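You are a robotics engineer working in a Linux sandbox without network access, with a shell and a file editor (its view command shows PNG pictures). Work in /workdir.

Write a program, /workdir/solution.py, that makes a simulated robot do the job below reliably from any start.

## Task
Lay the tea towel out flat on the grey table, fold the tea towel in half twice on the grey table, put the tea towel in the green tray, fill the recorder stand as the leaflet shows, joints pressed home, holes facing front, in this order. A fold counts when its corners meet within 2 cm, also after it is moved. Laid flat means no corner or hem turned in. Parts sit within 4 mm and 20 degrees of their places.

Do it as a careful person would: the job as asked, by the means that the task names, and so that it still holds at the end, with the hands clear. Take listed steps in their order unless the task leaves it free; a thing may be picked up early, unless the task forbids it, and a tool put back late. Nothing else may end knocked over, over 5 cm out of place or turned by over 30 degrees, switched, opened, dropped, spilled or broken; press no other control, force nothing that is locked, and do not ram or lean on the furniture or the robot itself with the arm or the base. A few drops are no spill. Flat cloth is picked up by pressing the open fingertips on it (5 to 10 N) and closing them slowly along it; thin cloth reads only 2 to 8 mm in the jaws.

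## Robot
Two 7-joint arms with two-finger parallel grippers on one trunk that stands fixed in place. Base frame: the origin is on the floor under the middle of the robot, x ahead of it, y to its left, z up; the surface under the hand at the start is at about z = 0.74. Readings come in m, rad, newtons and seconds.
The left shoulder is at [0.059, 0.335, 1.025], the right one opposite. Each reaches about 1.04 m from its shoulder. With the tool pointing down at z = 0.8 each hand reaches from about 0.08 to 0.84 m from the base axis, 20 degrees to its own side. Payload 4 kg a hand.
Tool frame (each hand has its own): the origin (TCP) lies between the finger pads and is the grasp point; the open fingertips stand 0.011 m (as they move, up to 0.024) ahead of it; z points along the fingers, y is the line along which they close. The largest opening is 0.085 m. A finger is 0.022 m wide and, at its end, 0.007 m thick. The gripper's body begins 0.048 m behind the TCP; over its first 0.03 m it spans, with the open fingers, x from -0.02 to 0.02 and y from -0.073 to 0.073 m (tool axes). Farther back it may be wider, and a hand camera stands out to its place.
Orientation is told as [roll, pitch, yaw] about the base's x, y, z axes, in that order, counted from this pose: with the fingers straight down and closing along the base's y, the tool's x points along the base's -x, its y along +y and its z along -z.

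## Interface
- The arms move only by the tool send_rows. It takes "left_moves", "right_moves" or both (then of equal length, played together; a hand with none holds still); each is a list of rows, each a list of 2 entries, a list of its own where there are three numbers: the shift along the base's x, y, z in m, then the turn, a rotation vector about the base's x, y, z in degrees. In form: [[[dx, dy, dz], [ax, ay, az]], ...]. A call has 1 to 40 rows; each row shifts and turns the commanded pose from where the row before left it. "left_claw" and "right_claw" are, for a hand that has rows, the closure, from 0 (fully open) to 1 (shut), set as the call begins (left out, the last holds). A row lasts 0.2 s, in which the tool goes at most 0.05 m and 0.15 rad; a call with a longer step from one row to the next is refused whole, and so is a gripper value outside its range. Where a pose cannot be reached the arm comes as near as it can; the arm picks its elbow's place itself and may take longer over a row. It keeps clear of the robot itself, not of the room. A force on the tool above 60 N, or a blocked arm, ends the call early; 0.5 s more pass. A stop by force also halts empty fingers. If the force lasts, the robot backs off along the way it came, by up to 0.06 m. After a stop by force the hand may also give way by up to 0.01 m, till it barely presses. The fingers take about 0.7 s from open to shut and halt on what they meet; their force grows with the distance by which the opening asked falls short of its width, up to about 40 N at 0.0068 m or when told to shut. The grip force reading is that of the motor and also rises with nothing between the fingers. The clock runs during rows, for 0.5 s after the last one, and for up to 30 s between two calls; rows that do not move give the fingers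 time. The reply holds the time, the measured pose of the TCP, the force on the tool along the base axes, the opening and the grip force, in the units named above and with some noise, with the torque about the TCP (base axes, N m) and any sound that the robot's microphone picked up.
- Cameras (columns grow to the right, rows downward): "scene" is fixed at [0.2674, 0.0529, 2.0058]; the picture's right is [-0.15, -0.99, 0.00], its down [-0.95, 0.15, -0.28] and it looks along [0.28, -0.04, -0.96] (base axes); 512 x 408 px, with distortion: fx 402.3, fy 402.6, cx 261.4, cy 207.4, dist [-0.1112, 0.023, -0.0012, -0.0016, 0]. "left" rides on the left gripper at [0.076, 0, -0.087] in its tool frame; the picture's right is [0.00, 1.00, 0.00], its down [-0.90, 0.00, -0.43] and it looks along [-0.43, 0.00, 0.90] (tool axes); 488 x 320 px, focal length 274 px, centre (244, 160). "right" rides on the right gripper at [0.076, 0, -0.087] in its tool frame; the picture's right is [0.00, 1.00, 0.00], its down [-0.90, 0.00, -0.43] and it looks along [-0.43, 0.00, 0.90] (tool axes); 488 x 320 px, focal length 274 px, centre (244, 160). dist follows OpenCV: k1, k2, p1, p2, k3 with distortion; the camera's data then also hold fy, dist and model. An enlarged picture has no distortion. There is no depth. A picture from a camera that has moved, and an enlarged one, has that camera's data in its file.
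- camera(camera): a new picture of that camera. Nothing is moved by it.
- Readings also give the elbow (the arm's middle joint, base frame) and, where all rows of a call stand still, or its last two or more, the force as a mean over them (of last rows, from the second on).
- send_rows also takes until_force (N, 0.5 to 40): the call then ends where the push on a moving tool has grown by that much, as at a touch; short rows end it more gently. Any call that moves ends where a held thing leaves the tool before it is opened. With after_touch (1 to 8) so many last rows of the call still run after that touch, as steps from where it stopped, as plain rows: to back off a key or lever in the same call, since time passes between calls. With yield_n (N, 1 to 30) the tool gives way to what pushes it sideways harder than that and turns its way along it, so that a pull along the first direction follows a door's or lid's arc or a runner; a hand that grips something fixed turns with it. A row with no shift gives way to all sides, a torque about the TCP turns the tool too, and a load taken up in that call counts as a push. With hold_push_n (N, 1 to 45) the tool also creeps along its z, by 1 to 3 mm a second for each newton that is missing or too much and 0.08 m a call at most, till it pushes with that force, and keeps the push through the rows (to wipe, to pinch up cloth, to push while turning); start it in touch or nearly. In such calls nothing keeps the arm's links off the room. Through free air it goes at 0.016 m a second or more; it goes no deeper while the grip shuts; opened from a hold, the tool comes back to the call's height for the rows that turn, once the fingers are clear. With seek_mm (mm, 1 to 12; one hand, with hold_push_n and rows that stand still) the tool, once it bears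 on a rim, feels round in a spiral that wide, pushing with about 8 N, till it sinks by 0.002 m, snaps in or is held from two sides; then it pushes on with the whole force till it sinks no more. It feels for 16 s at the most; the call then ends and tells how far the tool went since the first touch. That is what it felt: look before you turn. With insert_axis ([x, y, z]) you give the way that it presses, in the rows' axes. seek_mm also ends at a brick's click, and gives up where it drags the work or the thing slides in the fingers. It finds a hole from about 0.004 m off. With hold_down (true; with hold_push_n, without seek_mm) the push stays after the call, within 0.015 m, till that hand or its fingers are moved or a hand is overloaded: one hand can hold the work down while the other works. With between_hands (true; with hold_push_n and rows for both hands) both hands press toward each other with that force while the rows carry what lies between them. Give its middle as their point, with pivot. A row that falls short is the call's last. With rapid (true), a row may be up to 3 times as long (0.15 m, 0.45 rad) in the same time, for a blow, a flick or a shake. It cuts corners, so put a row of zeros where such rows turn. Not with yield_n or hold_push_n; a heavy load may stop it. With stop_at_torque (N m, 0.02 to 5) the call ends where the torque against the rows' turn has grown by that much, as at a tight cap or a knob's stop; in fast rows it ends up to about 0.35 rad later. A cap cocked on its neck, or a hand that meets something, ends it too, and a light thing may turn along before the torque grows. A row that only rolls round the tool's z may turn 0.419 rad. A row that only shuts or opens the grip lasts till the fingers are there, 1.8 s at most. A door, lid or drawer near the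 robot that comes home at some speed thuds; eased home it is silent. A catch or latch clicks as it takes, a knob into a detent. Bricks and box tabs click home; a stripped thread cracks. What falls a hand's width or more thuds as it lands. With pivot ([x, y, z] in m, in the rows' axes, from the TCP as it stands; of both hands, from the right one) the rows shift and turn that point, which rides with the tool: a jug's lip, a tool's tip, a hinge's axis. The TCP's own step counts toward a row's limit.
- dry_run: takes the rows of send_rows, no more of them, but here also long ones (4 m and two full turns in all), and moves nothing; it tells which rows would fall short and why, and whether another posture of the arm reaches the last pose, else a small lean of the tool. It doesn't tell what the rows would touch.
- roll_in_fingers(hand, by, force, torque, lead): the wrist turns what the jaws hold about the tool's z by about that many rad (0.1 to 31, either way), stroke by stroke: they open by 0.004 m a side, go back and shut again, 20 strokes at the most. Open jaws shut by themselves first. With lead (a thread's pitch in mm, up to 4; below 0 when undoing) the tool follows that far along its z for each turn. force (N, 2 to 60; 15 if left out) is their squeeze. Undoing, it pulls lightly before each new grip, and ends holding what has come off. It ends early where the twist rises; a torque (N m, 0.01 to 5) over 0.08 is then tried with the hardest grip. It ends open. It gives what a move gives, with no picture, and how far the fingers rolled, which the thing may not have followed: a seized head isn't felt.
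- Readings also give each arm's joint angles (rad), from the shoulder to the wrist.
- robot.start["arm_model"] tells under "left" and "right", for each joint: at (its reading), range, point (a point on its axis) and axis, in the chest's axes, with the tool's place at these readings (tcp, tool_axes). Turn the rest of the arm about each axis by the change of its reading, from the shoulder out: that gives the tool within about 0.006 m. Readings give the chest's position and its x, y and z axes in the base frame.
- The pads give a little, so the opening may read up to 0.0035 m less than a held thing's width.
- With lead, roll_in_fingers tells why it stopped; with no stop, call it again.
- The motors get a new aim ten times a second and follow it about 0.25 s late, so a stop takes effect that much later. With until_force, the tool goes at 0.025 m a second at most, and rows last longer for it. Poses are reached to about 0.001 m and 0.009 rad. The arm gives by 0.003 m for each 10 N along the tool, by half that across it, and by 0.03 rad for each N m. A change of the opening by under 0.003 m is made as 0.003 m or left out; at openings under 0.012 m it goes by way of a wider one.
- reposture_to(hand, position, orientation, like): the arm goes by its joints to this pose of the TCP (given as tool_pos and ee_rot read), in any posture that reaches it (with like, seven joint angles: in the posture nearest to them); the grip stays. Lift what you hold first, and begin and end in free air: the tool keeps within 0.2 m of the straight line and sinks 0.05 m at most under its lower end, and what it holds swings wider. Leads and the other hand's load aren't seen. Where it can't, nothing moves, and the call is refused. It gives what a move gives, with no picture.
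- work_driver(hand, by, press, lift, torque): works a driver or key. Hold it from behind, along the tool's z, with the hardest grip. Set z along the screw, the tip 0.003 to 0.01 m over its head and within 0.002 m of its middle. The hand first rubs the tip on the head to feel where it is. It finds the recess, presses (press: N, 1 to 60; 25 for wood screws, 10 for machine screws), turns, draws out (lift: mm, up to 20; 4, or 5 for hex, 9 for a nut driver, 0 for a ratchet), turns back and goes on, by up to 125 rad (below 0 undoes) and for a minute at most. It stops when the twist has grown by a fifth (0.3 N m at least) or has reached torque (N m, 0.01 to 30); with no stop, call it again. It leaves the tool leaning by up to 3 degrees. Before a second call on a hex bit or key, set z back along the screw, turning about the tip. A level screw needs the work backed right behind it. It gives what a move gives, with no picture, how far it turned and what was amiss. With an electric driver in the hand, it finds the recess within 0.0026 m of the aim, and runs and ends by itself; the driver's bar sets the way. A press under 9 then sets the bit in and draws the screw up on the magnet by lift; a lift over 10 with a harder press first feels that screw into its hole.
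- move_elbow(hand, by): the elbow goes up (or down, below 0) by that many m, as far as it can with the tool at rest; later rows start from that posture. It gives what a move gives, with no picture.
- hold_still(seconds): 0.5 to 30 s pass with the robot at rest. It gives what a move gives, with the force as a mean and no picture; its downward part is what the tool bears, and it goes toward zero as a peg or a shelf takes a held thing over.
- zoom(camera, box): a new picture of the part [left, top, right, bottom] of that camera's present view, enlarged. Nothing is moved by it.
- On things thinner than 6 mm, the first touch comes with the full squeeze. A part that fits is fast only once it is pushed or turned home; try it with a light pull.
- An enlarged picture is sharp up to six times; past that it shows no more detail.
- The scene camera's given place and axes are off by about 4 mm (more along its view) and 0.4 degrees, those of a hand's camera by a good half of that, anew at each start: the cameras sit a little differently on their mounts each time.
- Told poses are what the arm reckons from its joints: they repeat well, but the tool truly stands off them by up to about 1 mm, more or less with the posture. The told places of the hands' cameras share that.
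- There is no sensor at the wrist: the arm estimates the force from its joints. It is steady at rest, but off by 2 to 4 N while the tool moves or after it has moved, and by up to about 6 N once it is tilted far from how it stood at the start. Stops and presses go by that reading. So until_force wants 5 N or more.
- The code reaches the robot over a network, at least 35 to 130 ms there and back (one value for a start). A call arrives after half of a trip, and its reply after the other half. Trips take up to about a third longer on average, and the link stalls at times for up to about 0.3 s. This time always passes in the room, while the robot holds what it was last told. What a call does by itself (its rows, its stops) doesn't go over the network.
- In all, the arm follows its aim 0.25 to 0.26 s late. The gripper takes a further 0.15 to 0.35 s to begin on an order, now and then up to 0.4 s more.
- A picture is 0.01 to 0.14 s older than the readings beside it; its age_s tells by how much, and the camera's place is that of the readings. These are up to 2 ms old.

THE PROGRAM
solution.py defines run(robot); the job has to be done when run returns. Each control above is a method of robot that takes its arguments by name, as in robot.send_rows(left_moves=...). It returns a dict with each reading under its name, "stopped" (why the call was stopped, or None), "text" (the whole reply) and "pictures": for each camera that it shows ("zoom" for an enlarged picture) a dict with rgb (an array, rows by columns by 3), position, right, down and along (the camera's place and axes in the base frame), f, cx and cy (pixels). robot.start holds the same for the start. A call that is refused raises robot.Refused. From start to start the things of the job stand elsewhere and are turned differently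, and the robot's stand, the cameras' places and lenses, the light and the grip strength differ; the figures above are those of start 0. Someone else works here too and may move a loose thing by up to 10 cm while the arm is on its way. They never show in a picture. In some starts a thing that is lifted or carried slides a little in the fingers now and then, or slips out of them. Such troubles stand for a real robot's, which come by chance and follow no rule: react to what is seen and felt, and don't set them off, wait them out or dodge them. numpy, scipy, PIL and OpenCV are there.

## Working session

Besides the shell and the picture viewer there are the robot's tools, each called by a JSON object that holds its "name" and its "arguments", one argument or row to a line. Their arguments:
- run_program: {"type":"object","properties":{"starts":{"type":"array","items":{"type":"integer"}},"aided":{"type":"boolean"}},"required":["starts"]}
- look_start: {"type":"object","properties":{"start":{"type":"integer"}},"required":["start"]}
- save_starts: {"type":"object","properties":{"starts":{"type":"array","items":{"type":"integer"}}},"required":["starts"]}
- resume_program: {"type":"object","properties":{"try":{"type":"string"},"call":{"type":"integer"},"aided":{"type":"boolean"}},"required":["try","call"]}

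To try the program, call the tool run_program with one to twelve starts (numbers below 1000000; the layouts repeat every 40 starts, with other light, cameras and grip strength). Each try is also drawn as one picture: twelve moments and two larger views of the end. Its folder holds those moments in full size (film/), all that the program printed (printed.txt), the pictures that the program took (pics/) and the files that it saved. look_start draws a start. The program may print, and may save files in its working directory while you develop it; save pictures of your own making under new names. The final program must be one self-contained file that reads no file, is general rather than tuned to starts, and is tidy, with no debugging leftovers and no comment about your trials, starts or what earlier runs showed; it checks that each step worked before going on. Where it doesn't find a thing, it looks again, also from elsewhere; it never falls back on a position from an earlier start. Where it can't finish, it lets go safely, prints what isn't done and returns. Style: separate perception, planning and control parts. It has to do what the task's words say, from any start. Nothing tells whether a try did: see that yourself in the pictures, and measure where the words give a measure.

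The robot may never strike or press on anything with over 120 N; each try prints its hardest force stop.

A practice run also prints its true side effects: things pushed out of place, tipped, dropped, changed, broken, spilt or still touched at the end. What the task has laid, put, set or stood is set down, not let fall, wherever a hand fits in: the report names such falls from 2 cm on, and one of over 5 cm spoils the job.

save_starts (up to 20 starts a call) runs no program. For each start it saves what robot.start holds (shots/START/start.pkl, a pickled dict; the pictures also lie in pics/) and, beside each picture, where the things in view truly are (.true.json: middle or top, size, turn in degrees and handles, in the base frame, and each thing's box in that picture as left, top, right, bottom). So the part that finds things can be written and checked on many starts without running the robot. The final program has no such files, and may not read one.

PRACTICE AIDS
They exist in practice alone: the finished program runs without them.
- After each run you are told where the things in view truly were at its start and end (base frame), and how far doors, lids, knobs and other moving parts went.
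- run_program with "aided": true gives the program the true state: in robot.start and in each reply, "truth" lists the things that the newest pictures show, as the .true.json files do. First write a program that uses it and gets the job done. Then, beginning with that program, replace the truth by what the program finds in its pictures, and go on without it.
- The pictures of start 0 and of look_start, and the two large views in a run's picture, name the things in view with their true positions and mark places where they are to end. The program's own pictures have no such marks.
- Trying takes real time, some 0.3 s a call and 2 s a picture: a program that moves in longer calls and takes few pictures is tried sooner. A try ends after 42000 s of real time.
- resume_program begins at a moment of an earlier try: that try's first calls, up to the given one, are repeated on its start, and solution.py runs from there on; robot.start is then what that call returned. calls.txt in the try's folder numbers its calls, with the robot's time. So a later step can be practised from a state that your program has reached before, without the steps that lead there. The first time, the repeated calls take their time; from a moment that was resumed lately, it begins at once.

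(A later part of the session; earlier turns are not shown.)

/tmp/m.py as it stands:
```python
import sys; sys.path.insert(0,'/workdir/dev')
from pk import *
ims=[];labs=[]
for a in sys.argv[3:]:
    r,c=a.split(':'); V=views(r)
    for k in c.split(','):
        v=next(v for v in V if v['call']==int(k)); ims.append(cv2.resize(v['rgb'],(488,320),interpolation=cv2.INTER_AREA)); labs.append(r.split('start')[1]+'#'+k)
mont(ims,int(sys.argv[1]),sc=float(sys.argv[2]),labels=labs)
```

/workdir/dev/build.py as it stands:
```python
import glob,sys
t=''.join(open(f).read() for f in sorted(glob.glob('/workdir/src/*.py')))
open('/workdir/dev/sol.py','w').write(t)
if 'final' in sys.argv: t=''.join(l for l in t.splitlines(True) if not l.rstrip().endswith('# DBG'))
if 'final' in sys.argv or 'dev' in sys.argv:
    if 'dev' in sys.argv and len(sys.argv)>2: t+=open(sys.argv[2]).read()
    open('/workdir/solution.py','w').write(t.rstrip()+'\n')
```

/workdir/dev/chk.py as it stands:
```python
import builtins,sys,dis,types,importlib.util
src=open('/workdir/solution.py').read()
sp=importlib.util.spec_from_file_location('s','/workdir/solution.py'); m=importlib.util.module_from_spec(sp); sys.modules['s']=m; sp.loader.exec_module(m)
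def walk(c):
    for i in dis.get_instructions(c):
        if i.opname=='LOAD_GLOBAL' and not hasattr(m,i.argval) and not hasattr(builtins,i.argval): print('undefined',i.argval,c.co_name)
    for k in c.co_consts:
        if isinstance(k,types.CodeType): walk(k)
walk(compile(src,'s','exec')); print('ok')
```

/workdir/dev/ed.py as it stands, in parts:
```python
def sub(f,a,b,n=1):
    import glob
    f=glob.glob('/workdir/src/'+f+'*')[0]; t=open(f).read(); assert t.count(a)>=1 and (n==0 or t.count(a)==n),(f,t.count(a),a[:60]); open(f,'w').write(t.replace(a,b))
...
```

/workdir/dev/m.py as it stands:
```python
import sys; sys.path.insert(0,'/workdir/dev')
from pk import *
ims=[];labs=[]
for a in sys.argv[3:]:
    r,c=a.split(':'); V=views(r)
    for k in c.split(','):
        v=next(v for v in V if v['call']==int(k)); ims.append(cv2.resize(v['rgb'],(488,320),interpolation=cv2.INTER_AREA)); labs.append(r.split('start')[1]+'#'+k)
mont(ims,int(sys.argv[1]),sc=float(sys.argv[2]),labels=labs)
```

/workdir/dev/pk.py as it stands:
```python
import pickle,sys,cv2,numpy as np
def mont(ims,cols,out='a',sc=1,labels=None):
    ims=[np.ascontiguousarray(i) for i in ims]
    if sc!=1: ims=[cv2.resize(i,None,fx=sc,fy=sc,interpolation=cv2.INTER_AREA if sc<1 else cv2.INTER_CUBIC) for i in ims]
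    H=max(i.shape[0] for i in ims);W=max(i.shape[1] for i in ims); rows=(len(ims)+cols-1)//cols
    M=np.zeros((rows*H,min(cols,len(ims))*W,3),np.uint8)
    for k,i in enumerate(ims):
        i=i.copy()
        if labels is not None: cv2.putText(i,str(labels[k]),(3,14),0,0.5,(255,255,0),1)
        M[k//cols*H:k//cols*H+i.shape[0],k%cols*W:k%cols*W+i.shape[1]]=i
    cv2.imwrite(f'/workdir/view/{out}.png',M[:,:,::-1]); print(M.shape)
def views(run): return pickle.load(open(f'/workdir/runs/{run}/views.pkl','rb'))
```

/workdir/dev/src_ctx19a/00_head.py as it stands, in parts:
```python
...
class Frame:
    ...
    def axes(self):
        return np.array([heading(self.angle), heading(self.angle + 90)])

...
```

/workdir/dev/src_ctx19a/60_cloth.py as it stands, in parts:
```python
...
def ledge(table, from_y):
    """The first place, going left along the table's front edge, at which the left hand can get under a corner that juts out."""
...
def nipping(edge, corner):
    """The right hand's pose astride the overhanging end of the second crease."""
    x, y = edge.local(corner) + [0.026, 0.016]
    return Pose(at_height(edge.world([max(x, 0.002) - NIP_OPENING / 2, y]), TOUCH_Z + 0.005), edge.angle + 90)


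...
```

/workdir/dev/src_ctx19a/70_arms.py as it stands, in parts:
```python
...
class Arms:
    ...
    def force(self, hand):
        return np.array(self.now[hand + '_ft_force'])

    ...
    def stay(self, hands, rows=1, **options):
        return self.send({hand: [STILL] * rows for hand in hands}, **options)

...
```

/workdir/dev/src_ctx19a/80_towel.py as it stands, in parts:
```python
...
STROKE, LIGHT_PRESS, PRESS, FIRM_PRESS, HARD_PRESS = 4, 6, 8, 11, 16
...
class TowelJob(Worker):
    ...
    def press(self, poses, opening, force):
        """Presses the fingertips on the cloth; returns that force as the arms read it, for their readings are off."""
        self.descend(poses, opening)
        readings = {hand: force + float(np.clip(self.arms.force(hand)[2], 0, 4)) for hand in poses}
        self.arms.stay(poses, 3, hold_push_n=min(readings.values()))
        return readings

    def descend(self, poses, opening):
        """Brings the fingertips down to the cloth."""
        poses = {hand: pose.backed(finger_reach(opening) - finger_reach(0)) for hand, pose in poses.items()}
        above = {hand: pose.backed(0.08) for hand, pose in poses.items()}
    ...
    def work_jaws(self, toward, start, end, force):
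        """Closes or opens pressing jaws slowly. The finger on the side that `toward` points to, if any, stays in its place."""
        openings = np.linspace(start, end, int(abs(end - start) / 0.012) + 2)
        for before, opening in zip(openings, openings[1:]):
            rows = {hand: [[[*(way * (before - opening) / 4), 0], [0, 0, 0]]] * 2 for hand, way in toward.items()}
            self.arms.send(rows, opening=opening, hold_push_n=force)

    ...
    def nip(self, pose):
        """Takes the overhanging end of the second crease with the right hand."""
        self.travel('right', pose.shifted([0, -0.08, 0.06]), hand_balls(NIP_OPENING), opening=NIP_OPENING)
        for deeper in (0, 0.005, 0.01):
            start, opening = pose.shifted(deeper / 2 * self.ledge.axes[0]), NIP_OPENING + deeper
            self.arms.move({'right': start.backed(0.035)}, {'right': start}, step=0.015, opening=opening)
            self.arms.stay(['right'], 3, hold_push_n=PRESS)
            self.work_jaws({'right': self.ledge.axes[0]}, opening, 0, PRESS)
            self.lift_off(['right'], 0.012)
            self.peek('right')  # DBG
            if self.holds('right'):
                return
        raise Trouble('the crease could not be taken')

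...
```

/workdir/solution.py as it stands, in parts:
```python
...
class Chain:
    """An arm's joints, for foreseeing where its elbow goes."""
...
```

```bash
cd /workdir && cat dev/ed.py && python - <<'E'
import sys; sys.path.insert(0,'dev')
from ed import *
sub('80_towel','''        """Presses the fingertips on the cloth; returns that force as the arms read it, for their readings are off."""
        self.descend(poses, opening)
        readings = {hand: force + float(np.clip(self.arms.force(hand)[2], 0, 4)) for hand in poses}
        self.arms.stay(poses, 3, hold_push_n=min(readings.values()))
''','''        self.descend(poses, opening)
        return self.bear_down(poses, force)

    def bear_down(self, hands, force):
        """Presses the fingertips on the cloth; returns that force as the arms read it, for their readings are off."""
        readings = {hand: force + float(np.clip(self.arms.force(hand)[2], 0, 4)) for hand in hands}
        self.arms.stay(hands, 3, hold_push_n=min(readings.values()))
''')
sub('80_towel','''        for deeper in (0, 0.005, 0.01):
''','''        for deeper, force in ((0, PRESS), (0.005, FIRM_PRESS), (0.01, HARD_PRESS)):
''')
sub('80_towel','''            self.arms.stay(['right'], 3, hold_push_n=PRESS)
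            self.work_jaws({'right': self.ledge.axes[0]}, opening, 0, PRESS)
''','''            self.work_jaws({'right': self.ledge.axes[0]}, opening, 0, self.bear_down(['right'], force)['right'])
''')
sub('60_cloth','TOUCH_Z + 0.005), edge.angle + 90)','TOUCH_Z + 0.003), edge.angle + 90)')
E
grep -c leant runs/099*/log.txt; grep -n "^SEE\|^TRUE" runs/099_start108/log.txt | sed -n '23,30p;43,60p' | cut -c1-150; python dev/m.py 3 1 099_start108:242,249,373,387,433,451
```

```text
def sub(f,a,b,n=1):
    import glob
    f=glob.glob('/workdir/src/'+f+'*')[0]; t=open(f).read(); assert t.count(a)>=1 and (n==0 or t.count(a)==n),(f,t.count(a),a[:60]); open(f,'w').write(t.replace(a,b))
def between(f,a,b,new):
    import glob
    f=glob.glob('/workdir/src/'+f+'*')[0]; t=open(f).read(); i=t.index(a); j=t.index(b,i+1) if b else len(t); open(f,'w').write(t[:i]+new+t[j:])
runs/099_start105/log.txt:0
runs/099_start106/log.txt:0
runs/099_start107/log.txt:0
runs/099_start108/log.txt:0
runs/099_start109/log.txt:0
runs/099_start111/log.txt:0
runs/099_start113/log.txt:0
runs/099_start115/log.txt:0
runs/099_start116/log.txt:0
runs/099_start118/log.txt:0
runs/099_start119/log.txt:0
runs/099_start56/log.txt:0
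415:SEE area 0.1147 sides [0.2926, 0.3909, 0.2938, 0.3885] fault 0.0129 skew -0.017
416:TRUE open 1.0 top 0.747 03 12 01 23 02 13 [381, 395, 290, 276, 493, 467]
438:SEE area 0.1147 sides [0.292, 0.3933, 0.2945, 0.3853] fault 0.0128 skew -0.018
439:TRUE open 1.0 top 0.747 03 12 01 23 02 13 [382, 391, 293, 277, 494, 466]
453:SEE area 0.1146 sides [0.292, 0.3927, 0.2949, 0.3856] fault 0.0142 skew -0.0199
454:TRUE open 1.0 top 0.747 03 12 01 23 02 13 [381, 391, 293, 278, 494, 466]
468:SEE area 0.1145 sides [0.2918, 0.3924, 0.2946, 0.3855] fault 0.0141 skew -0.0209
469:TRUE open 1.0 top 0.747 03 12 01 23 02 13 [381, 391, 293, 278, 494, 466]
695:SEE area 0.1142 sides [0.2915, 0.3922, 0.2925, 0.3878] fault 0.015 skew -0.0168
696:TRUE open 1.0 top 0.747 03 12 01 23 02 13 [379, 389, 289, 276, 489, 464]
710:SEE area 0.1142 sides [0.2917, 0.3915, 0.2924, 0.388] fault 0.0145 skew -0.0182
711:TRUE open 1.0 top 0.747 03 12 01 23 02 13 [379, 389, 289, 277, 489, 464]
725:SEE area 0.1142 sides [0.2918, 0.3918, 0.2925, 0.3875] fault 0.0149 skew -0.0174
726:TRUE open 1.0 top 0.747 03 12 01 23 02 13 [378, 389, 289, 277, 488, 464]
740:SEE area 0.1141 sides [0.2915, 0.3911, 0.2926, 0.3879] fault 0.0153 skew -0.0149
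741:TRUE open 1.0 top 0.747 03 12 01 23 02 13 [377, 389, 289, 277, 488, 464]
795:SEE area 0.1121 sides [0.2953, 0.39, 0.2855, 0.3793] fault 0.0082 skew -0.0256
796:TRUE open 0.97 top 0.751 03 12 01 23 02 13 [381, 384, 287, 287, 488, 467]
812:SEE area 0.1144 sides [0.2967, 0.3919, 0.2898, 0.3852] fault 0.0067 skew -0.0166
813:TRUE open 1.0 top 0.749 03 12 01 23 02 13 [388, 390, 287, 291, 490, 479]
831:SEE area 0.1157 sides [0.2961, 0.3929, 0.292, 0.3904] fault 0.0078 skew -0.0066
832:TRUE open 1.0 top 0.75 03 12 01 23 02 13 [388, 395, 291, 291, 489, 486]
849:SEE area 0.115 sides [0.2948, 0.3926, 0.2903, 0.3899] fault 0.008 skew -0.0012
850:TRUE open 1.0 top 0.75 03 12 01 23 02 13 [387, 393, 291, 291, 485, 487]
896:SEE area 0.0552 sides [0.195, 0.2915, 0.1912, 0.2822] fault 0.021 skew -0.0105
897:TRUE open 0.49 top 0.763 03 12 01 23 02 13 [4, 13, 290, 285, 287, 288]Traceback (most recent call last):
  File "/workdir/dev/m.py", line 7, in <module>
    v=next(v for v in V if v['call']==int(k)); ims.append(cv2.resize(v['rgb'],(488,320),interpolation=cv2.INTER_AREA)); labs.append(r.split('start')[1]+'#'+k)
StopIteration
```

View /workdir/view/a.png

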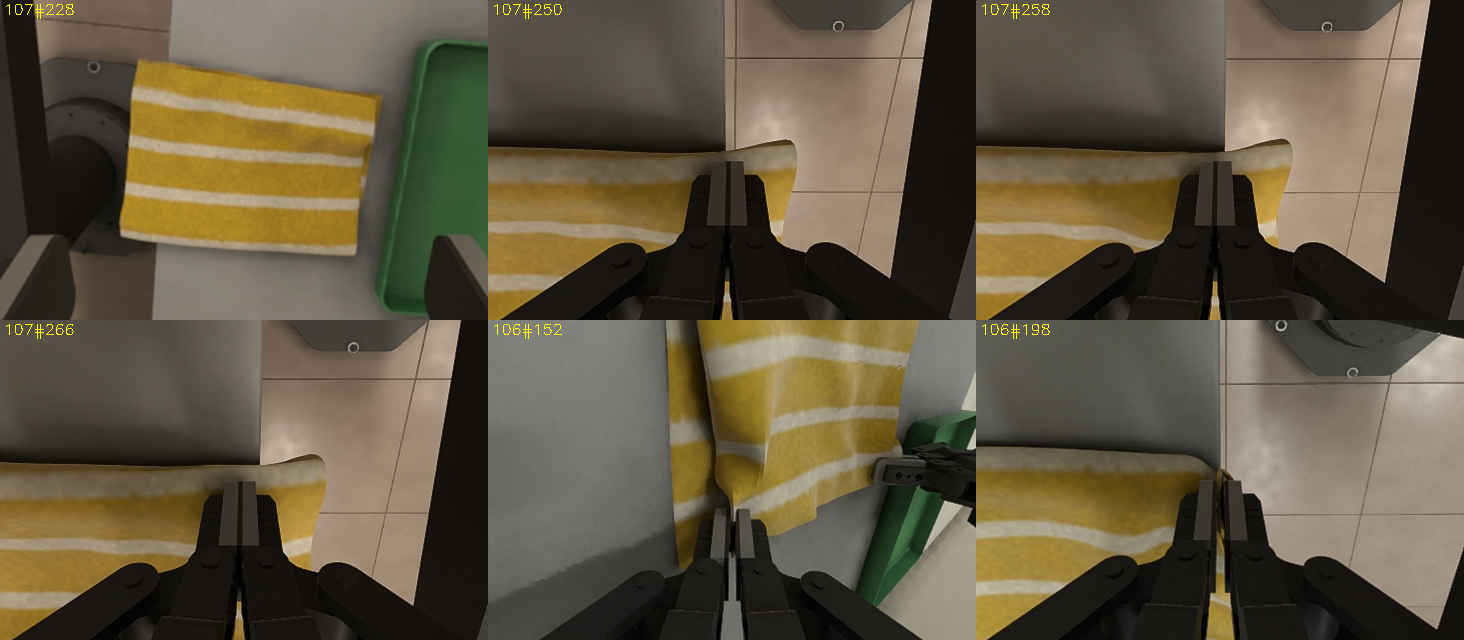

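```bash
cd /workdir && python dev/build.py final && python -m py_compile solution.py && python dev/chk.py; wc solution.py; grep -n "log(\|DBG\|truth\|\.calls\|pickle" solution.py; python -m pyflakes solution.py 2>&1 | head; awk 'length>130' solution.py | wc -l; cp solution.py dev/final_19a.py; python dev/build.py dev; python -m py_compile solution.py
```

```text
ok
  2793  16312 139911 solution.py
163:    return np.log(cv2.GaussianBlur(rgb.astype(np.float32), (0, 0), 0.6) + 6)
python3.13: No module named pyflakes
21
```

{"name": "run_program", "arguments": {
  "starts": [173,174,179,182,189,196,197,199,160,162,177,190],
  "aided": true
}}

```text
start 173: the program ran to its end; ended at 1431 s after 626 calls; force stops 0; side effects: none; picture: runs/100_start173/film.png
truly, at the start (base frame, m): tea towel middle [0.543, -0.07, 0.757], its own corners [[0.421, -0.046, 0.741], [0.522, -0.133, 0.742], [0.687, -0.118, 0.741], [0.571, -0.013, 0.741]], 28% lying open; grey table top [0.581, -0.048, 0.74], turned -95.0 degrees; towel tray top [0.511, 0.31, 0.744], turned -69.0 degrees; recorder stand middle [0.461, -0.184, 0.765], turned -77.0 degrees; cleaning rod middle [0.592, -0.437, 0.855], turned -79.0 degrees; cream foot joint middle [0.388, -0.415, 0.781], turned -79.0 degrees; blue foot joint middle [0.326, -0.428, 0.781], turned -79.0 degrees; cream middle joint middle [0.465, -0.469, 0.835], turned -79.0 degrees; cream head joint middle [0.514, -0.39, 0.811], turned -79.0 degrees; red middle joint middle [0.527, -0.456, 0.835], turned -79.0 degrees; red head joint middle [0.451, -0.402, 0.811], turned -79.0 degrees; blue middle joint middle [0.577, -0.377, 0.835], turned -79.0 degrees; blue head joint middle [0.37, -0.474, 0.765], turned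 -75.0 degrees; drying board middle [0.458, -0.436, 0.759], turned -79.0 degrees; leaflet middle [0.758, -0.391, 0.873], turned -94.0 degrees; green tray middle [0.511, 0.31, 0.755], turned -69.0 degrees
truly, at the end (base frame, m): tea towel middle [0.493, 0.319, 0.749], its own corners [[0.389, 0.353, 0.746], [0.388, 0.339, 0.748], [0.384, 0.341, 0.749], [0.389, 0.344, 0.745]], 26% lying open; grey table top [0.581, -0.048, 0.74], turned -95.0 degrees; towel tray top [0.51, 0.309, 0.744], turned -69.0 degrees; recorder stand middle [0.461, -0.184, 0.765], turned -77.0 degrees; cleaning rod middle [0.576, -0.157, 0.861], turned -81.0 degrees; cream foot joint middle [0.359, -0.207, 0.787], turned -78.0 degrees; red foot joint middle [0.432, -0.19, 0.787], turned -78.0 degrees; blue foot joint middle [0.504, -0.174, 0.787], turned -73.0 degrees; cream middle joint middle [0.359, -0.207, 0.888], turned -78.0 degrees; cream head joint middle [0.359, -0.207, 1.019], turned -75.0 degrees; red middle joint middle [0.432, -0.19, 0.888], turned -79.0 degrees; red head joint middle [0.432, -0.19, 1.019], turned -79.0 degrees; blue middle joint middle [0.504, -0.174, 0.888], turned -79.0 degrees; blue head joint middle [0.504, -0.174, 1.019], turned -74.0 degrees; drying board middle [0.458, -0.436, 0.759], turned -79.0 degrees; green tray middle [0.51, 0.309, 0.755], turned -69.0 degrees

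start 174: the program ran to its end; ended at 1279 s after 560 calls; force stops 0; side effects: none; picture: runs/100_start174/film.png
truly, at the start (base frame, m): tea towel middle [0.642, -0.017, 0.756], its own corners [[0.568, -0.103, 0.749], [0.609, -0.031, 0.741], [0.809, 0.005, 0.765], [0.566, 0.086, 0.744]], 31% lying open; grey table top [0.699, 0.001, 0.74], turned -88.0 degrees; towel tray top [0.702, 0.33, 0.744], turned -98.0 degrees; recorder stand middle [0.649, -0.179, 0.765], turned -103.0 degrees; cleaning rod middle [0.784, -0.392, 0.855], turned -76.0 degrees; cream foot joint middle [0.58, -0.38, 0.781], turned -76.0 degrees; red foot joint middle [0.534, -0.461, 0.781], turned -76.0 degrees; blue foot joint middle [0.518, -0.395, 0.781], turned -76.0 degrees; cream middle joint middle [0.658, -0.43, 0.835], turned -76.0 degrees; cream head joint middle [0.704, -0.348, 0.811], turned -76.0 degrees; red middle joint middle [0.721, -0.414, 0.835], turned -76.0 degrees; red head joint middle [0.642, -0.364, 0.811], turned -76.0 degrees; blue middle joint middle [0.766, -0.333, 0.835], turned -76.0 degrees; blue head joint middle [0.618, -0.456, 0.764], turned -161.0 degrees; drying board middle [0.65, -0.397, 0.759], turned -76.0 degrees
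truly, at the end (base frame, m): tea towel middle [0.687, 0.333, 0.748], its own corners [[0.604, 0.406, 0.747], [0.607, 0.408, 0.747], [0.609, 0.42, 0.746], [0.606, 0.406, 0.745]], 26% lying open; grey table top [0.699, 0.001, 0.74], turned -88.0 degrees; towel tray top [0.701, 0.33, 0.744], turned -98.0 degrees; recorder stand middle [0.649, -0.179, 0.765], turned -103.0 degrees; cleaning rod middle [0.752, -0.206, 0.861], turned -77.0 degrees; cream foot joint middle [0.546, -0.155, 0.787], turned -106.0 degrees; red foot joint middle [0.619, -0.172, 0.787], turned -104.0 degrees; blue foot joint middle [0.693, -0.189, 0.787], turned -104.0 degrees; cream middle joint middle [0.546, -0.155, 0.888], turned -104.0 degrees; cream head joint middle [0.546, -0.155, 1.019], turned -104.0 degrees; red middle joint middle [0.619, -0.172, 0.888], turned -103.0 degrees; red head joint middle [0.619, -0.172, 1.019], turned -105.0 degrees; blue middle joint middle [0.693, -0.189, 0.888], turned -104.0 degrees; blue head joint middle [0.693, -0.189, 1.019], turned -101.0 degrees; drying board middle [0.65, -0.396, 0.759], turned -76.0 degrees

start 179: the program ran to its end; ended at 2055 s after 914 calls; force stops 0; side effects: none; picture: runs/100_start179/film.png
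truly, at the start (base frame, m): tea towel middle [0.522, -0.058, 0.757], its own corners [[0.436, -0.146, 0.75], [0.485, -0.069, 0.741], [0.682, -0.028, 0.758], [0.447, 0.04, 0.741]], 30% lying open; grey table top [0.631, -0.114, 0.74], turned -96.0 degrees; towel tray top [0.565, 0.189, 0.744], turned -89.0 degrees; recorder stand middle [0.479, -0.259, 0.765], turned -79.0 degrees; cleaning rod middle [0.627, -0.57, 0.855], turned -94.0 degrees; cream foot joint middle [0.429, -0.475, 0.781], turned 69.0 degrees; red foot joint middle [0.348, -0.568, 0.781], turned -124.0 degrees; blue foot joint middle [0.374, -0.489, 0.781], turned -94.0 degrees; cream middle joint middle [0.497, -0.566, 0.835], turned -94.0 degrees; cream head joint middle [0.566, -0.503, 0.811], turned -94.0 degrees; red middle joint middle [0.56, -0.571, 0.835], turned -94.0 degrees; red head joint middle [0.502, -0.499, 0.811], turned -94.0 degrees; blue middle joint middle [0.629, -0.508, 0.835], turned -94.0 degrees; blue head joint middle [0.415, -0.595, 0.761], turned -145.0 degrees; drying board middle [0.499, -0.532, 0.759], turned -94.0 degrees; green tray middle [0.565, 0.189, 0.755], turned -89.0 degrees
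truly, at the end (base frame, m): tea towel middle [0.553, 0.016, 0.748], its own corners [[0.423, 0.136, 0.741], [0.346, -0.081, 0.746], [0.733, -0.13, 0.743], [0.734, 0.077, 0.758]], 66% lying open; grey table top [0.631, -0.114, 0.74], turned -96.0 degrees; towel tray top [0.566, 0.188, 0.744], turned -89.0 degrees; recorder stand middle [0.48, -0.259, 0.765], turned -79.0 degrees; cleaning rod middle [0.588, -0.23, 0.861], turned -94.0 degrees; cream foot joint middle [0.376, -0.279, 0.787], turned -79.0 degrees; red foot joint middle [0.451, -0.265, 0.787], turned -79.0 degrees; blue foot joint middle [0.524, -0.25, 0.787], turned -79.0 degrees; cream middle joint middle [0.376, -0.279, 0.888], turned -79.0 degrees; cream head joint middle [0.376, -0.279, 1.019], turned -81.0 degrees; red middle joint middle [0.451, -0.265, 0.888], turned -79.0 degrees; red head joint middle [0.45, -0.265, 1.019], turned -79.0 degrees; blue middle joint middle [0.524, -0.25, 0.888], turned -79.0 degrees; blue head joint middle [0.524, -0.25, 1.019], turned -76.0 degrees; drying board middle [0.499, -0.533, 0.759], turned -94.0 degrees
Not done: the towel does not lie folded in the tray (the towel does not lie flat)

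start 182: the program ran to its end; ended at 1322 s after 592 calls; force stops 0; side effects: none; picture: runs/100_start182/film.png
truly, at the start (base frame, m): tea towel middle [0.583, 0.112, 0.76], its own corners [[0.485, 0.049, 0.75], [0.53, 0.103, 0.741], [0.731, 0.066, 0.764], [0.542, 0.217, 0.742]], 27% lying open; grey table top [0.576, 0.053, 0.74], turned -91.0 degrees; towel tray top [0.57, 0.385, 0.744], turned -81.0 degrees; recorder stand middle [0.468, -0.073, 0.765], turned -73.0 degrees; cleaning rod middle [0.563, -0.347, 0.855], turned -94.0 degrees; cream foot joint middle [0.386, -0.254, 0.781], turned 56.0 degrees; red foot joint middle [0.304, -0.336, 0.781], turned -94.0 degrees; blue foot joint middle [0.309, -0.268, 0.781], turned -94.0 degrees; cream middle joint middle [0.432, -0.345, 0.835], turned -94.0 degrees; cream head joint middle [0.5, -0.281, 0.811], turned -94.0 degrees; red middle joint middle [0.496, -0.349, 0.835], turned -94.0 degrees; red head joint middle [0.436, -0.277, 0.811], turned -94.0 degrees; blue middle joint middle [0.564, -0.285, 0.835], turned -94.0 degrees; blue head joint middle [0.383, -0.362, 0.763], turned -50.0 degrees; drying board middle [0.434, -0.311, 0.759], turned -94.0 degrees; leaflet middle [0.77, -0.224, 0.873], turned -85.0 degrees
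truly, at the end (base frame, m): tea towel middle [0.561, 0.405, 0.747], its own corners [[0.455, 0.458, 0.746], [0.455, 0.454, 0.751], [0.453, 0.446, 0.75], [0.459, 0.453, 0.745]], 27% lying open; grey table top [0.576, 0.053, 0.74], turned -91.0 degrees; towel tray top [0.57, 0.384, 0.744], turned -81.0 degrees; recorder stand middle [0.468, -0.073, 0.765], turned -73.0 degrees; cleaning rod middle [0.571, -0.046, 0.861], turned -93.0 degrees; cream foot joint middle [0.368, -0.104, 0.787], turned -80.0 degrees; red foot joint middle [0.439, -0.082, 0.787], turned -74.0 degrees; blue foot joint middle [0.511, -0.06, 0.787], turned -76.0 degrees; cream middle joint middle [0.368, -0.104, 0.888], turned -73.0 degrees; cream head joint middle [0.368, -0.104, 1.019], turned -72.0 degrees; red middle joint middle [0.439, -0.082, 0.888], turned -71.0 degrees; red head joint middle [0.439, -0.082, 1.019], turned -74.0 degrees; blue middle joint middle [0.511, -0.06, 0.888], turned -75.0 degrees; blue head joint middle [0.371, -0.048, 0.756], turned -70.0 degrees; drying board middle [0.434, -0.311, 0.759], turned -94.0 degrees; green tray middle [0.57, 0.384, 0.755], turned -81.0 degrees
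Not done: the blue head is not in the stand (there is no room to take it)

start 189: the program ran to its end; ended at 1087 s after 540 calls; force stops 0; side effects: none; picture: runs/100_start189/film.png
truly, at the start (base frame, m): tea towel middle [0.66, 0.038, 0.756], its own corners [[0.544, 0.014, 0.781], [0.626, 0.038, 0.741], [0.81, -0.045, 0.756], [0.673, 0.183, 0.742]], 33% lying open; grey table top [0.632, 0.046, 0.74], turned -93.0 degrees; towel tray top [0.545, 0.413, 0.744], turned -89.0 degrees; recorder stand middle [0.588, -0.085, 0.765], turned -95.0 degrees; cleaning rod middle [0.658, -0.298, 0.855], turned -100.0 degrees; cream foot joint middle [0.478, -0.203, 0.781], turned -100.0 degrees; red foot joint middle [0.402, -0.258, 0.781], turned -100.0 degrees; blue foot joint middle [0.415, -0.191, 0.781], turned -100.0 degrees; cream middle joint middle [0.528, -0.281, 0.835], turned -100.0 degrees; cream head joint middle [0.604, -0.226, 0.811], turned -100.0 degrees; red middle joint middle [0.591, -0.293, 0.835], turned -100.0 degrees; red head joint middle [0.541, -0.214, 0.811], turned -100.0 degrees; blue middle joint middle [0.666, -0.237, 0.835], turned -100.0 degrees; blue head joint middle [0.438, -0.253, 0.766], turned -115.0 degrees; drying board middle [0.534, -0.248, 0.759], turned -100.0 degrees; green tray middle [0.545, 0.413, 0.755], turned -89.0 degrees
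truly, at the end (base frame, m): tea towel middle [0.537, 0.424, 0.748], its own corners [[0.44, 0.483, 0.746], [0.438, 0.499, 0.745], [0.438, 0.479, 0.761], [0.443, 0.477, 0.745]], 27% lying open; grey table top [0.632, 0.046, 0.74], turned -93.0 degrees; towel tray top [0.545, 0.412, 0.744], turned -89.0 degrees; recorder stand middle [0.589, -0.084, 0.765], turned -95.0 degrees; cleaning rod middle [0.707, -0.093, 0.861], turned -100.0 degrees; cream foot joint middle [0.483, -0.077, 0.787], turned -94.0 degrees; red foot joint middle [0.558, -0.082, 0.787], turned -95.0 degrees; blue foot joint middle [0.633, -0.089, 0.787], turned -96.0 degrees; cream middle joint middle [0.484, -0.077, 0.888], turned -95.0 degrees; cream head joint middle [0.484, -0.076, 1.019], turned -95.0 degrees; red middle joint middle [0.558, -0.082, 0.888], turned -96.0 degrees; red head joint middle [0.558, -0.082, 1.019], turned -95.0 degrees; blue middle joint middle [0.633, -0.089, 0.888], turned -101.0 degrees; blue head joint middle [0.633, -0.089, 1.019], turned -91.0 degrees; green tray middle [0.545, 0.412, 0.755], turned -89.0 degrees; drying board middle [0.535, -0.247, 0.759], turned -100.0 degrees

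start 196: the program ran to its end; ended at 1159 s after 525 calls; force stops 0; side effects: none; picture: runs/100_start196/film.png
truly, at the start (base frame, m): tea towel middle [0.486, 0.074, 0.757], its own corners [[0.389, 0.022, 0.755], [0.453, 0.073, 0.741], [0.649, 0.028, 0.761], [0.46, 0.207, 0.741]], 30% lying open; grey table top [0.593, 0.044, 0.74], turned -87.0 degrees; towel tray top [0.472, 0.345, 0.744], turned -96.0 degrees; recorder stand middle [0.474, -0.141, 0.765], turned -117.0 degrees; cleaning rod middle [0.668, -0.444, 0.855], turned -98.0 degrees; cream foot joint middle [0.485, -0.354, 0.781], turned -98.0 degrees; red foot joint middle [0.431, -0.485, 0.754], turned 161.0 degrees; blue foot joint middle [0.422, -0.345, 0.781], turned -98.0 degrees; cream middle joint middle [0.538, -0.431, 0.835], turned -98.0 degrees; cream head joint middle [0.612, -0.373, 0.811], turned -98.0 degrees; red middle joint middle [0.602, -0.44, 0.835], turned -98.0 degrees; red head joint middle [0.548, -0.364, 0.811], turned -98.0 degrees; blue middle joint middle [0.675, -0.382, 0.835], turned -98.0 degrees; blue head joint middle [0.475, -0.422, 0.811], turned -98.0 degrees; drying board middle [0.543, -0.397, 0.759], turned -98.0 degrees; green tray middle [0.472, 0.345, 0.755], turned -96.0 degrees
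truly, at the end (base frame, m): tea towel middle [0.461, 0.358, 0.748], its own corners [[0.382, 0.44, 0.747], [0.378, 0.433, 0.748], [0.376, 0.437, 0.749], [0.387, 0.435, 0.745]], 25% lying open; grey table top [0.593, 0.044, 0.74], turned -87.0 degrees; towel tray top [0.474, 0.345, 0.744], turned -96.0 degrees; recorder stand middle [0.474, -0.142, 0.765], turned -117.0 degrees; cleaning rod middle [0.567, -0.189, 0.861], turned -98.0 degrees; cream foot joint middle [0.381, -0.093, 0.787], turned -116.0 degrees; red foot joint middle [0.447, -0.128, 0.787], turned -119.0 degrees; blue foot joint middle [0.514, -0.162, 0.787], turned -122.0 degrees; cream middle joint middle [0.381, -0.093, 0.888], turned -119.0 degrees; cream head joint middle [0.381, -0.093, 1.019], turned -118.0 degrees; red middle joint middle [0.447, -0.128, 0.888], turned -119.0 degrees; red head joint middle [0.447, -0.128, 1.019], turned -118.0 degrees; blue middle joint middle [0.514, -0.162, 0.888], turned -119.0 degrees; blue head joint middle [0.514, -0.162, 1.019], turned -118.0 degrees; green tray middle [0.474, 0.345, 0.755], turned -96.0 degrees; drying board middle [0.543, -0.397, 0.759], turned -98.0 degrees

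start 197: the program ran to its end; ended at 1554 s after 699 calls; force stops 0; side effects: none; picture: runs/100_start197/film.png
truly, at the start (base frame, m): tea towel middle [0.714, 0.075, 0.758], its own corners [[0.619, 0.02, 0.756], [0.658, 0.079, 0.741], [0.882, 0.029, 0.741], [0.714, 0.184, 0.742]], 29% lying open; grey table top [0.751, 0.064, 0.74], turned -93.0 degrees; towel tray top [0.719, 0.414, 0.744], turned -81.0 degrees; recorder stand middle [0.599, -0.074, 0.765], turned -80.0 degrees; cleaning rod middle [0.766, -0.335, 0.855], turned -73.0 degrees; cream foot joint middle [0.562, -0.333, 0.781], turned -73.0 degrees; red foot joint middle [0.52, -0.417, 0.781], turned -73.0 degrees; blue foot joint middle [0.5, -0.352, 0.781], turned -73.0 degrees; cream middle joint middle [0.643, -0.379, 0.835], turned -73.0 degrees; cream head joint middle [0.684, -0.296, 0.811], turned -73.0 degrees; red middle joint middle [0.704, -0.361, 0.835], turned -73.0 degrees; red head joint middle [0.623, -0.314, 0.811], turned -73.0 degrees; blue middle joint middle [0.745, -0.277, 0.835], turned -73.0 degrees; blue head joint middle [0.585, -0.366, 0.766], turned -161.0 degrees; drying board middle [0.633, -0.347, 0.759], turned -73.0 degrees; leaflet middle [0.922, -0.245, 0.873], turned -91.0 degrees
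truly, at the end (base frame, m): tea towel middle [0.708, 0.411, 0.748], its own corners [[0.608, 0.473, 0.746], [0.604, 0.465, 0.748], [0.603, 0.463, 0.749], [0.608, 0.466, 0.745]], 26% lying open; grey table top [0.751, 0.064, 0.74], turned -93.0 degrees; towel tray top [0.719, 0.413, 0.744], turned -81.0 degrees; recorder stand middle [0.6, -0.074, 0.765], turned -80.0 degrees; cleaning rod middle [0.709, -0.057, 0.861], turned -74.0 degrees; cream foot joint middle [0.497, -0.093, 0.787], turned -84.0 degrees; red foot joint middle [0.57, -0.08, 0.787], turned -81.0 degrees; blue foot joint middle [0.644, -0.067, 0.787], turned -79.0 degrees; cream middle joint middle [0.497, -0.093, 0.888], turned -82.0 degrees; cream head joint middle [0.496, -0.093, 1.019], turned -83.0 degrees; red middle joint middle [0.57, -0.08, 0.888], turned -81.0 degrees; red head joint middle [0.569, -0.08, 1.019], turned -82.0 degrees; blue middle joint middle [0.644, -0.067, 0.888], turned -80.0 degrees; blue head joint middle [0.644, -0.067, 1.019], turned -81.0 degrees; drying board middle [0.633, -0.347, 0.759], turned -73.0 degrees

start 199: the program ran to its end; ended at 1402 s after 634 calls; force stops 0; side effects: none; picture: runs/100_start199/film.png
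truly, at the start (base frame, m): tea towel middle [0.641, 0.069, 0.759], its own corners [[0.533, 0.03, 0.747], [0.609, 0.078, 0.741], [0.795, 0.03, 0.741], [0.612, 0.181, 0.741]], 27% lying open; towel tray top [0.603, 0.361, 0.744], turned -100.0 degrees; recorder stand middle [0.57, -0.14, 0.765], turned -62.0 degrees; cleaning rod middle [0.743, -0.367, 0.855], turned -89.0 degrees; cream foot joint middle [0.531, -0.32, 0.781], turned 139.0 degrees; red foot joint middle [0.485, -0.377, 0.781], turned -89.0 degrees; blue foot joint middle [0.484, -0.309, 0.781], turned -89.0 degrees; cream middle joint middle [0.613, -0.375, 0.835], turned -89.0 degrees; cream head joint middle [0.676, -0.306, 0.811], turned -89.0 degrees; red middle joint middle [0.677, -0.374, 0.835], turned -89.0 degrees; red head joint middle [0.586, -0.309, 0.764], turned 153.0 degrees; blue middle joint middle [0.74, -0.305, 0.835], turned -89.0 degrees; blue head joint middle [0.549, -0.376, 0.811], turned -89.0 degrees; drying board middle [0.612, -0.341, 0.759], turned -89.0 degrees; green tray middle [0.603, 0.361, 0.755], turned -100.0 degrees
truly, at the end (base frame, m): tea towel middle [0.597, 0.373, 0.748], its own corners [[0.523, 0.463, 0.746], [0.518, 0.461, 0.746], [0.514, 0.452, 0.75], [0.523, 0.458, 0.745]], 27% lying open; grey table top [0.662, 0.056, 0.74], turned -87.0 degrees; towel tray top [0.604, 0.361, 0.744], turned -100.0 degrees; recorder stand middle [0.57, -0.139, 0.765], turned -62.0 degrees; cleaning rod middle [0.675, -0.087, 0.861], turned -89.0 degrees; cream foot joint middle [0.477, -0.189, 0.787], turned -64.0 degrees; red foot joint middle [0.543, -0.154, 0.787], turned -64.0 degrees; blue foot joint middle [0.61, -0.118, 0.787], turned -64.0 degrees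; cream middle joint middle [0.477, -0.189, 0.888], turned -64.0 degrees; cream head joint middle [0.477, -0.189, 1.019], turned -63.0 degrees; red middle joint middle [0.543, -0.154, 0.888], turned -64.0 degrees; red head joint middle [0.543, -0.154, 1.019], turned -62.0 degrees; blue middle joint middle [0.61, -0.118, 0.888], turned -64.0 degrees; blue head joint middle [0.61, -0.118, 1.019], turned -64.0 degrees; green tray middle [0.604, 0.361, 0.755], turned -100.0 degrees; drying board middle [0.612, -0.341, 0.759], turned -89.0 degrees

start 160: the program ran to its end; ended at 1391 s after 683 calls; force stops 0; side effects: none; picture: runs/100_start160/film.png
truly, at the start (base frame, m): tea towel middle [0.624, 0.008, 0.757], its own corners [[0.493, 0.04, 0.741], [0.591, 0.01, 0.741], [0.776, -0.08, 0.746], [0.651, 0.113, 0.741]], 32% lying open; grey table top [0.702, 0.022, 0.74], turned -94.0 degrees; towel tray top [0.723, 0.369, 0.744], turned -75.0 degrees; recorder stand middle [0.555, -0.112, 0.765], turned -98.0 degrees; cleaning rod middle [0.698, -0.286, 0.855], turned -95.0 degrees; cream foot joint middle [0.51, -0.208, 0.781], turned -95.0 degrees; red foot joint middle [0.44, -0.27, 0.781], turned -95.0 degrees; blue foot joint middle [0.446, -0.202, 0.781], turned -95.0 degrees; cream middle joint middle [0.568, -0.281, 0.835], turned -95.0 degrees; cream head joint middle [0.637, -0.219, 0.811], turned -95.0 degrees; red middle joint middle [0.631, -0.287, 0.835], turned -95.0 degrees; red head joint middle [0.574, -0.213, 0.811], turned -95.0 degrees; blue middle joint middle [0.701, -0.225, 0.835], turned -95.0 degrees; blue head joint middle [0.504, -0.276, 0.811], turned -95.0 degrees; drying board middle [0.571, -0.247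, 0.759], turned -95.0 degrees; leaflet middle [0.885, -0.261, 0.873], turned -91.0 degrees
truly, at the end (base frame, m): tea towel middle [0.712, 0.378, 0.748], its own corners [[0.607, 0.43, 0.746], [0.62, 0.418, 0.749], [0.607, 0.424, 0.75], [0.609, 0.427, 0.745]], 26% lying open; grey table top [0.702, 0.022, 0.74], turned -94.0 degrees; towel tray top [0.722, 0.37, 0.744], turned -75.0 degrees; recorder stand middle [0.555, -0.112, 0.765], turned -98.0 degrees; cleaning rod middle [0.673, -0.123, 0.861], turned -95.0 degrees; cream foot joint middle [0.451, -0.098, 0.787], turned -99.0 degrees; red foot joint middle [0.525, -0.108, 0.787], turned -97.0 degrees; blue foot joint middle [0.599, -0.118, 0.787], turned -102.0 degrees; cream middle joint middle [0.451, -0.098, 0.888], turned -99.0 degrees; cream head joint middle [0.451, -0.098, 1.019], turned -98.0 degrees; red middle joint middle [0.525, -0.108, 0.888], turned -98.0 degrees; red head joint middle [0.525, -0.108, 1.019], turned -98.0 degrees; blue middle joint middle [0.599, -0.118, 0.888], turned -99.0 degrees; blue head joint middle [0.599, -0.118, 1.019], turned -97.0 degrees; drying board middle [0.571, -0.247, 0.759], turned -95.0 degrees

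start 162: the program ran to its end; ended at 1594 s after 719 calls; force stops 0; side effects: drying towel on the floor; picture: runs/100_start162/film.png
truly, at the start (base frame, m): tea towel middle [0.608, 0.016, 0.758], its own corners [[0.493, -0.013, 0.751], [0.583, 0.015, 0.741], [0.744, -0.058, 0.761], [0.621, 0.126, 0.742]], 28% lying open; grey table top [0.638, -0.04, 0.74], turned -93.0 degrees; towel tray top [0.503, 0.26, 0.744], turned -89.0 degrees; recorder stand middle [0.48, -0.257, 0.765], turned -102.0 degrees; cleaning rod middle [0.624, -0.471, 0.855], turned -83.0 degrees; cream foot joint middle [0.423, -0.434, 0.781], turned -83.0 degrees; red foot joint middle [0.368, -0.51, 0.781], turned -83.0 degrees; blue foot joint middle [0.35, -0.423, 0.781], turned 162.0 degrees; cream middle joint middle [0.495, -0.494, 0.835], turned -83.0 degrees; cream head joint middle [0.55, -0.418, 0.811], turned -83.0 degrees; red middle joint middle [0.558, -0.486, 0.835], turned -83.0 degrees; red head joint middle [0.486, -0.426, 0.811], turned -83.0 degrees; blue middle joint middle [0.613, -0.411, 0.835], turned -83.0 degrees; blue head joint middle [0.431, -0.502, 0.811], turned -83.0 degrees; drying board middle [0.49, -0.46, 0.759], turned -83.0 degrees; leaflet middle [0.796, -0.374, 0.873], turned -95.0 degrees
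truly, at the end (base frame, m): grey table top [0.638, -0.04, 0.74], turned -93.0 degrees; towel tray top [0.503, 0.26, 0.744], turned -89.0 degrees; recorder stand middle [0.48, -0.257, 0.765], turned -102.0 degrees; cleaning rod middle [0.588, -0.288, 0.861], turned -82.0 degrees; cream foot joint middle [0.377, -0.236, 0.787], turned -91.0 degrees; red foot joint middle [0.451, -0.25, 0.787], turned -101.0 degrees; blue foot joint middle [0.524, -0.267, 0.787], turned -107.0 degrees; cream middle joint middle [0.377, -0.236, 0.888], turned -102.0 degrees; cream head joint middle [0.378, -0.236, 1.019], turned -104.0 degrees; red middle joint middle [0.451, -0.25, 0.888], turned -108.0 degrees; red head joint middle [0.451, -0.25, 1.019], turned -103.0 degrees; blue middle joint middle [0.524, -0.267, 0.888], turned -103.0 degrees; blue head joint middle [0.524, -0.267, 1.019], turned -110.0 degrees; drying board middle [0.49, -0.46, 0.759], turned -83.0 degrees; green tray middle [0.503, 0.26, 0.755], turned -89.0 degrees
Not done: the towel does not lie folded in the tray (the crease could not be taken)

start 177: the program ran to its end; ended at 1414 s after 652 calls; force stops 0; side effects: none; picture: runs/100_start177/film.png
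truly, at the start (base frame, m): tea towel middle [0.715, -0.043, 0.758], its own corners [[0.623, -0.118, 0.75], [0.679, -0.055, 0.741], [0.857, -0.073, 0.763], [0.68, 0.064, 0.741]], 26% lying open; towel tray top [0.741, 0.332, 0.744], turned -108.0 degrees; recorder stand middle [0.641, -0.19, 0.765], turned -98.0 degrees; cleaning rod middle [0.767, -0.416, 0.855], turned -95.0 degrees; cream foot joint middle [0.578, -0.337, 0.781], turned -95.0 degrees; red foot joint middle [0.508, -0.399, 0.781], turned -95.0 degrees; blue foot joint middle [0.514, -0.332, 0.781], turned -95.0 degrees; cream middle joint middle [0.636, -0.411, 0.835], turned -95.0 degrees; cream head joint middle [0.706, -0.348, 0.811], turned -95.0 degrees; red middle joint middle [0.7, -0.416, 0.835], turned -95.0 degrees; red head joint middle [0.642, -0.343, 0.811], turned -95.0 degrees; blue middle joint middle [0.769, -0.354, 0.835], turned -95.0 degrees; blue head joint middle [0.572, -0.405, 0.811], turned -95.0 degrees; drying board middle [0.639, -0.377, 0.759], turned -95.0 degrees; leaflet middle [0.906, -0.421, 0.873], turned -96.0 degrees
truly, at the end (base frame, m): tea towel middle [0.73, 0.34, 0.747], its own corners [[0.667, 0.439, 0.746], [0.664, 0.438, 0.747], [0.662, 0.433, 0.754], [0.664, 0.43, 0.745]], 26% lying open; grey table top [0.748, -0.027, 0.74], turned -97.0 degrees; towel tray top [0.741, 0.331, 0.744], turned -108.0 degrees; recorder stand middle [0.641, -0.19, 0.765], turned -98.0 degrees; cleaning rod middle [0.744, -0.206, 0.861], turned -92.0 degrees; cream foot joint middle [0.537, -0.175, 0.787], turned -98.0 degrees; red foot joint middle [0.611, -0.186, 0.787], turned -99.0 degrees; blue foot joint middle [0.685, -0.197, 0.787], turned -103.0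 degrees; cream middle joint middle [0.537, -0.175, 0.888], turned -100.0 degrees; cream head joint middle [0.537, -0.175, 1.019], turned -99.0 degrees; red middle joint middle [0.611, -0.186, 0.888], turned -99.0 degrees; red head joint middle [0.611, -0.186, 1.019], turned -98.0 degrees; blue middle joint middle [0.685, -0.197, 0.888], turned -100.0 degrees; blue head joint middle [0.685, -0.197, 1.019], turned -98.0 degrees; drying board middle [0.638, -0.377, 0.759], turned -95.0 degrees

start 190: the program ran to its end; ended at 1059 s after 506 calls; force stops 0; side effects: none; picture: runs/100_start190/film.png
truly, at the start (base frame, m): tea towel middle [0.7, 0.054, 0.758], its own corners [[0.591, 0.038, 0.754], [0.673, 0.066, 0.741], [0.827, -0.048, 0.745], [0.727, 0.158, 0.741]], 28% lying open; grey table top [0.76, 0.059, 0.74], turned -94.0 degrees; towel tray top [0.769, 0.455, 0.744], turned -104.0 degrees; recorder stand middle [0.587, -0.104, 0.765], turned -91.0 degrees; cleaning rod middle [0.761, -0.324, 0.855], turned -94.0 degrees; cream foot joint middle [0.56, -0.233, 0.781], turned -121.0 degrees; red foot joint middle [0.503, -0.312, 0.781], turned -94.0 degrees; blue foot joint middle [0.508, -0.244, 0.781], turned -94.0 degrees; cream middle joint middle [0.631, -0.321, 0.835], turned -94.0 degrees; cream head joint middle [0.699, -0.257, 0.811], turned -94.0 degrees; red middle joint middle [0.694, -0.325, 0.835], turned -94.0 degrees; red head joint middle [0.635, -0.253, 0.811], turned -94.0 degrees; blue middle joint middle [0.763, -0.262, 0.835], turned -94.0 degrees; blue head joint middle [0.567, -0.316, 0.811], turned -94.0 degrees; drying board middle [0.633, -0.287, 0.759], turned -94.0 degrees; leaflet middle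 [0.925, -0.304, 0.873], turned -99.0 degrees
truly, at the end (base frame, m): tea towel middle [0.766, 0.487, 0.748], its own corners [[0.695, 0.579, 0.746], [0.687, 0.569, 0.748], [0.686, 0.566, 0.75], [0.693, 0.577, 0.745]], 26% lying open; grey table top [0.76, 0.059, 0.74], turned -94.0 degrees; towel tray top [0.769, 0.454, 0.744], turned -104.0 degrees; recorder stand middle [0.587, -0.104, 0.765], turned -91.0 degrees; cleaning rod middle [0.706, -0.105, 0.861], turned -95.0 degrees; cream foot joint middle [0.482, -0.103, 0.787], turned -91.0 degrees; red foot joint middle [0.556, -0.104, 0.787], turned -89.0 degrees; blue foot joint middle [0.631, -0.105, 0.787], turned -94.0 degrees; cream middle joint middle [0.482, -0.103, 0.888], turned -92.0 degrees; cream head joint middle [0.483, -0.103, 1.019], turned -92.0 degrees; red middle joint middle [0.556, -0.104, 0.888], turned -91.0 degrees; red head joint middle [0.556, -0.104, 1.019], turned -91.0 degrees; blue middle joint middle [0.631, -0.105, 0.888], turned -91.0 degrees; blue head joint middle [0.631, -0.105, 1.019], turned -91.0 degrees; drying board middle [0.633, -0.286, 0.759], turned -94.0 degrees
```

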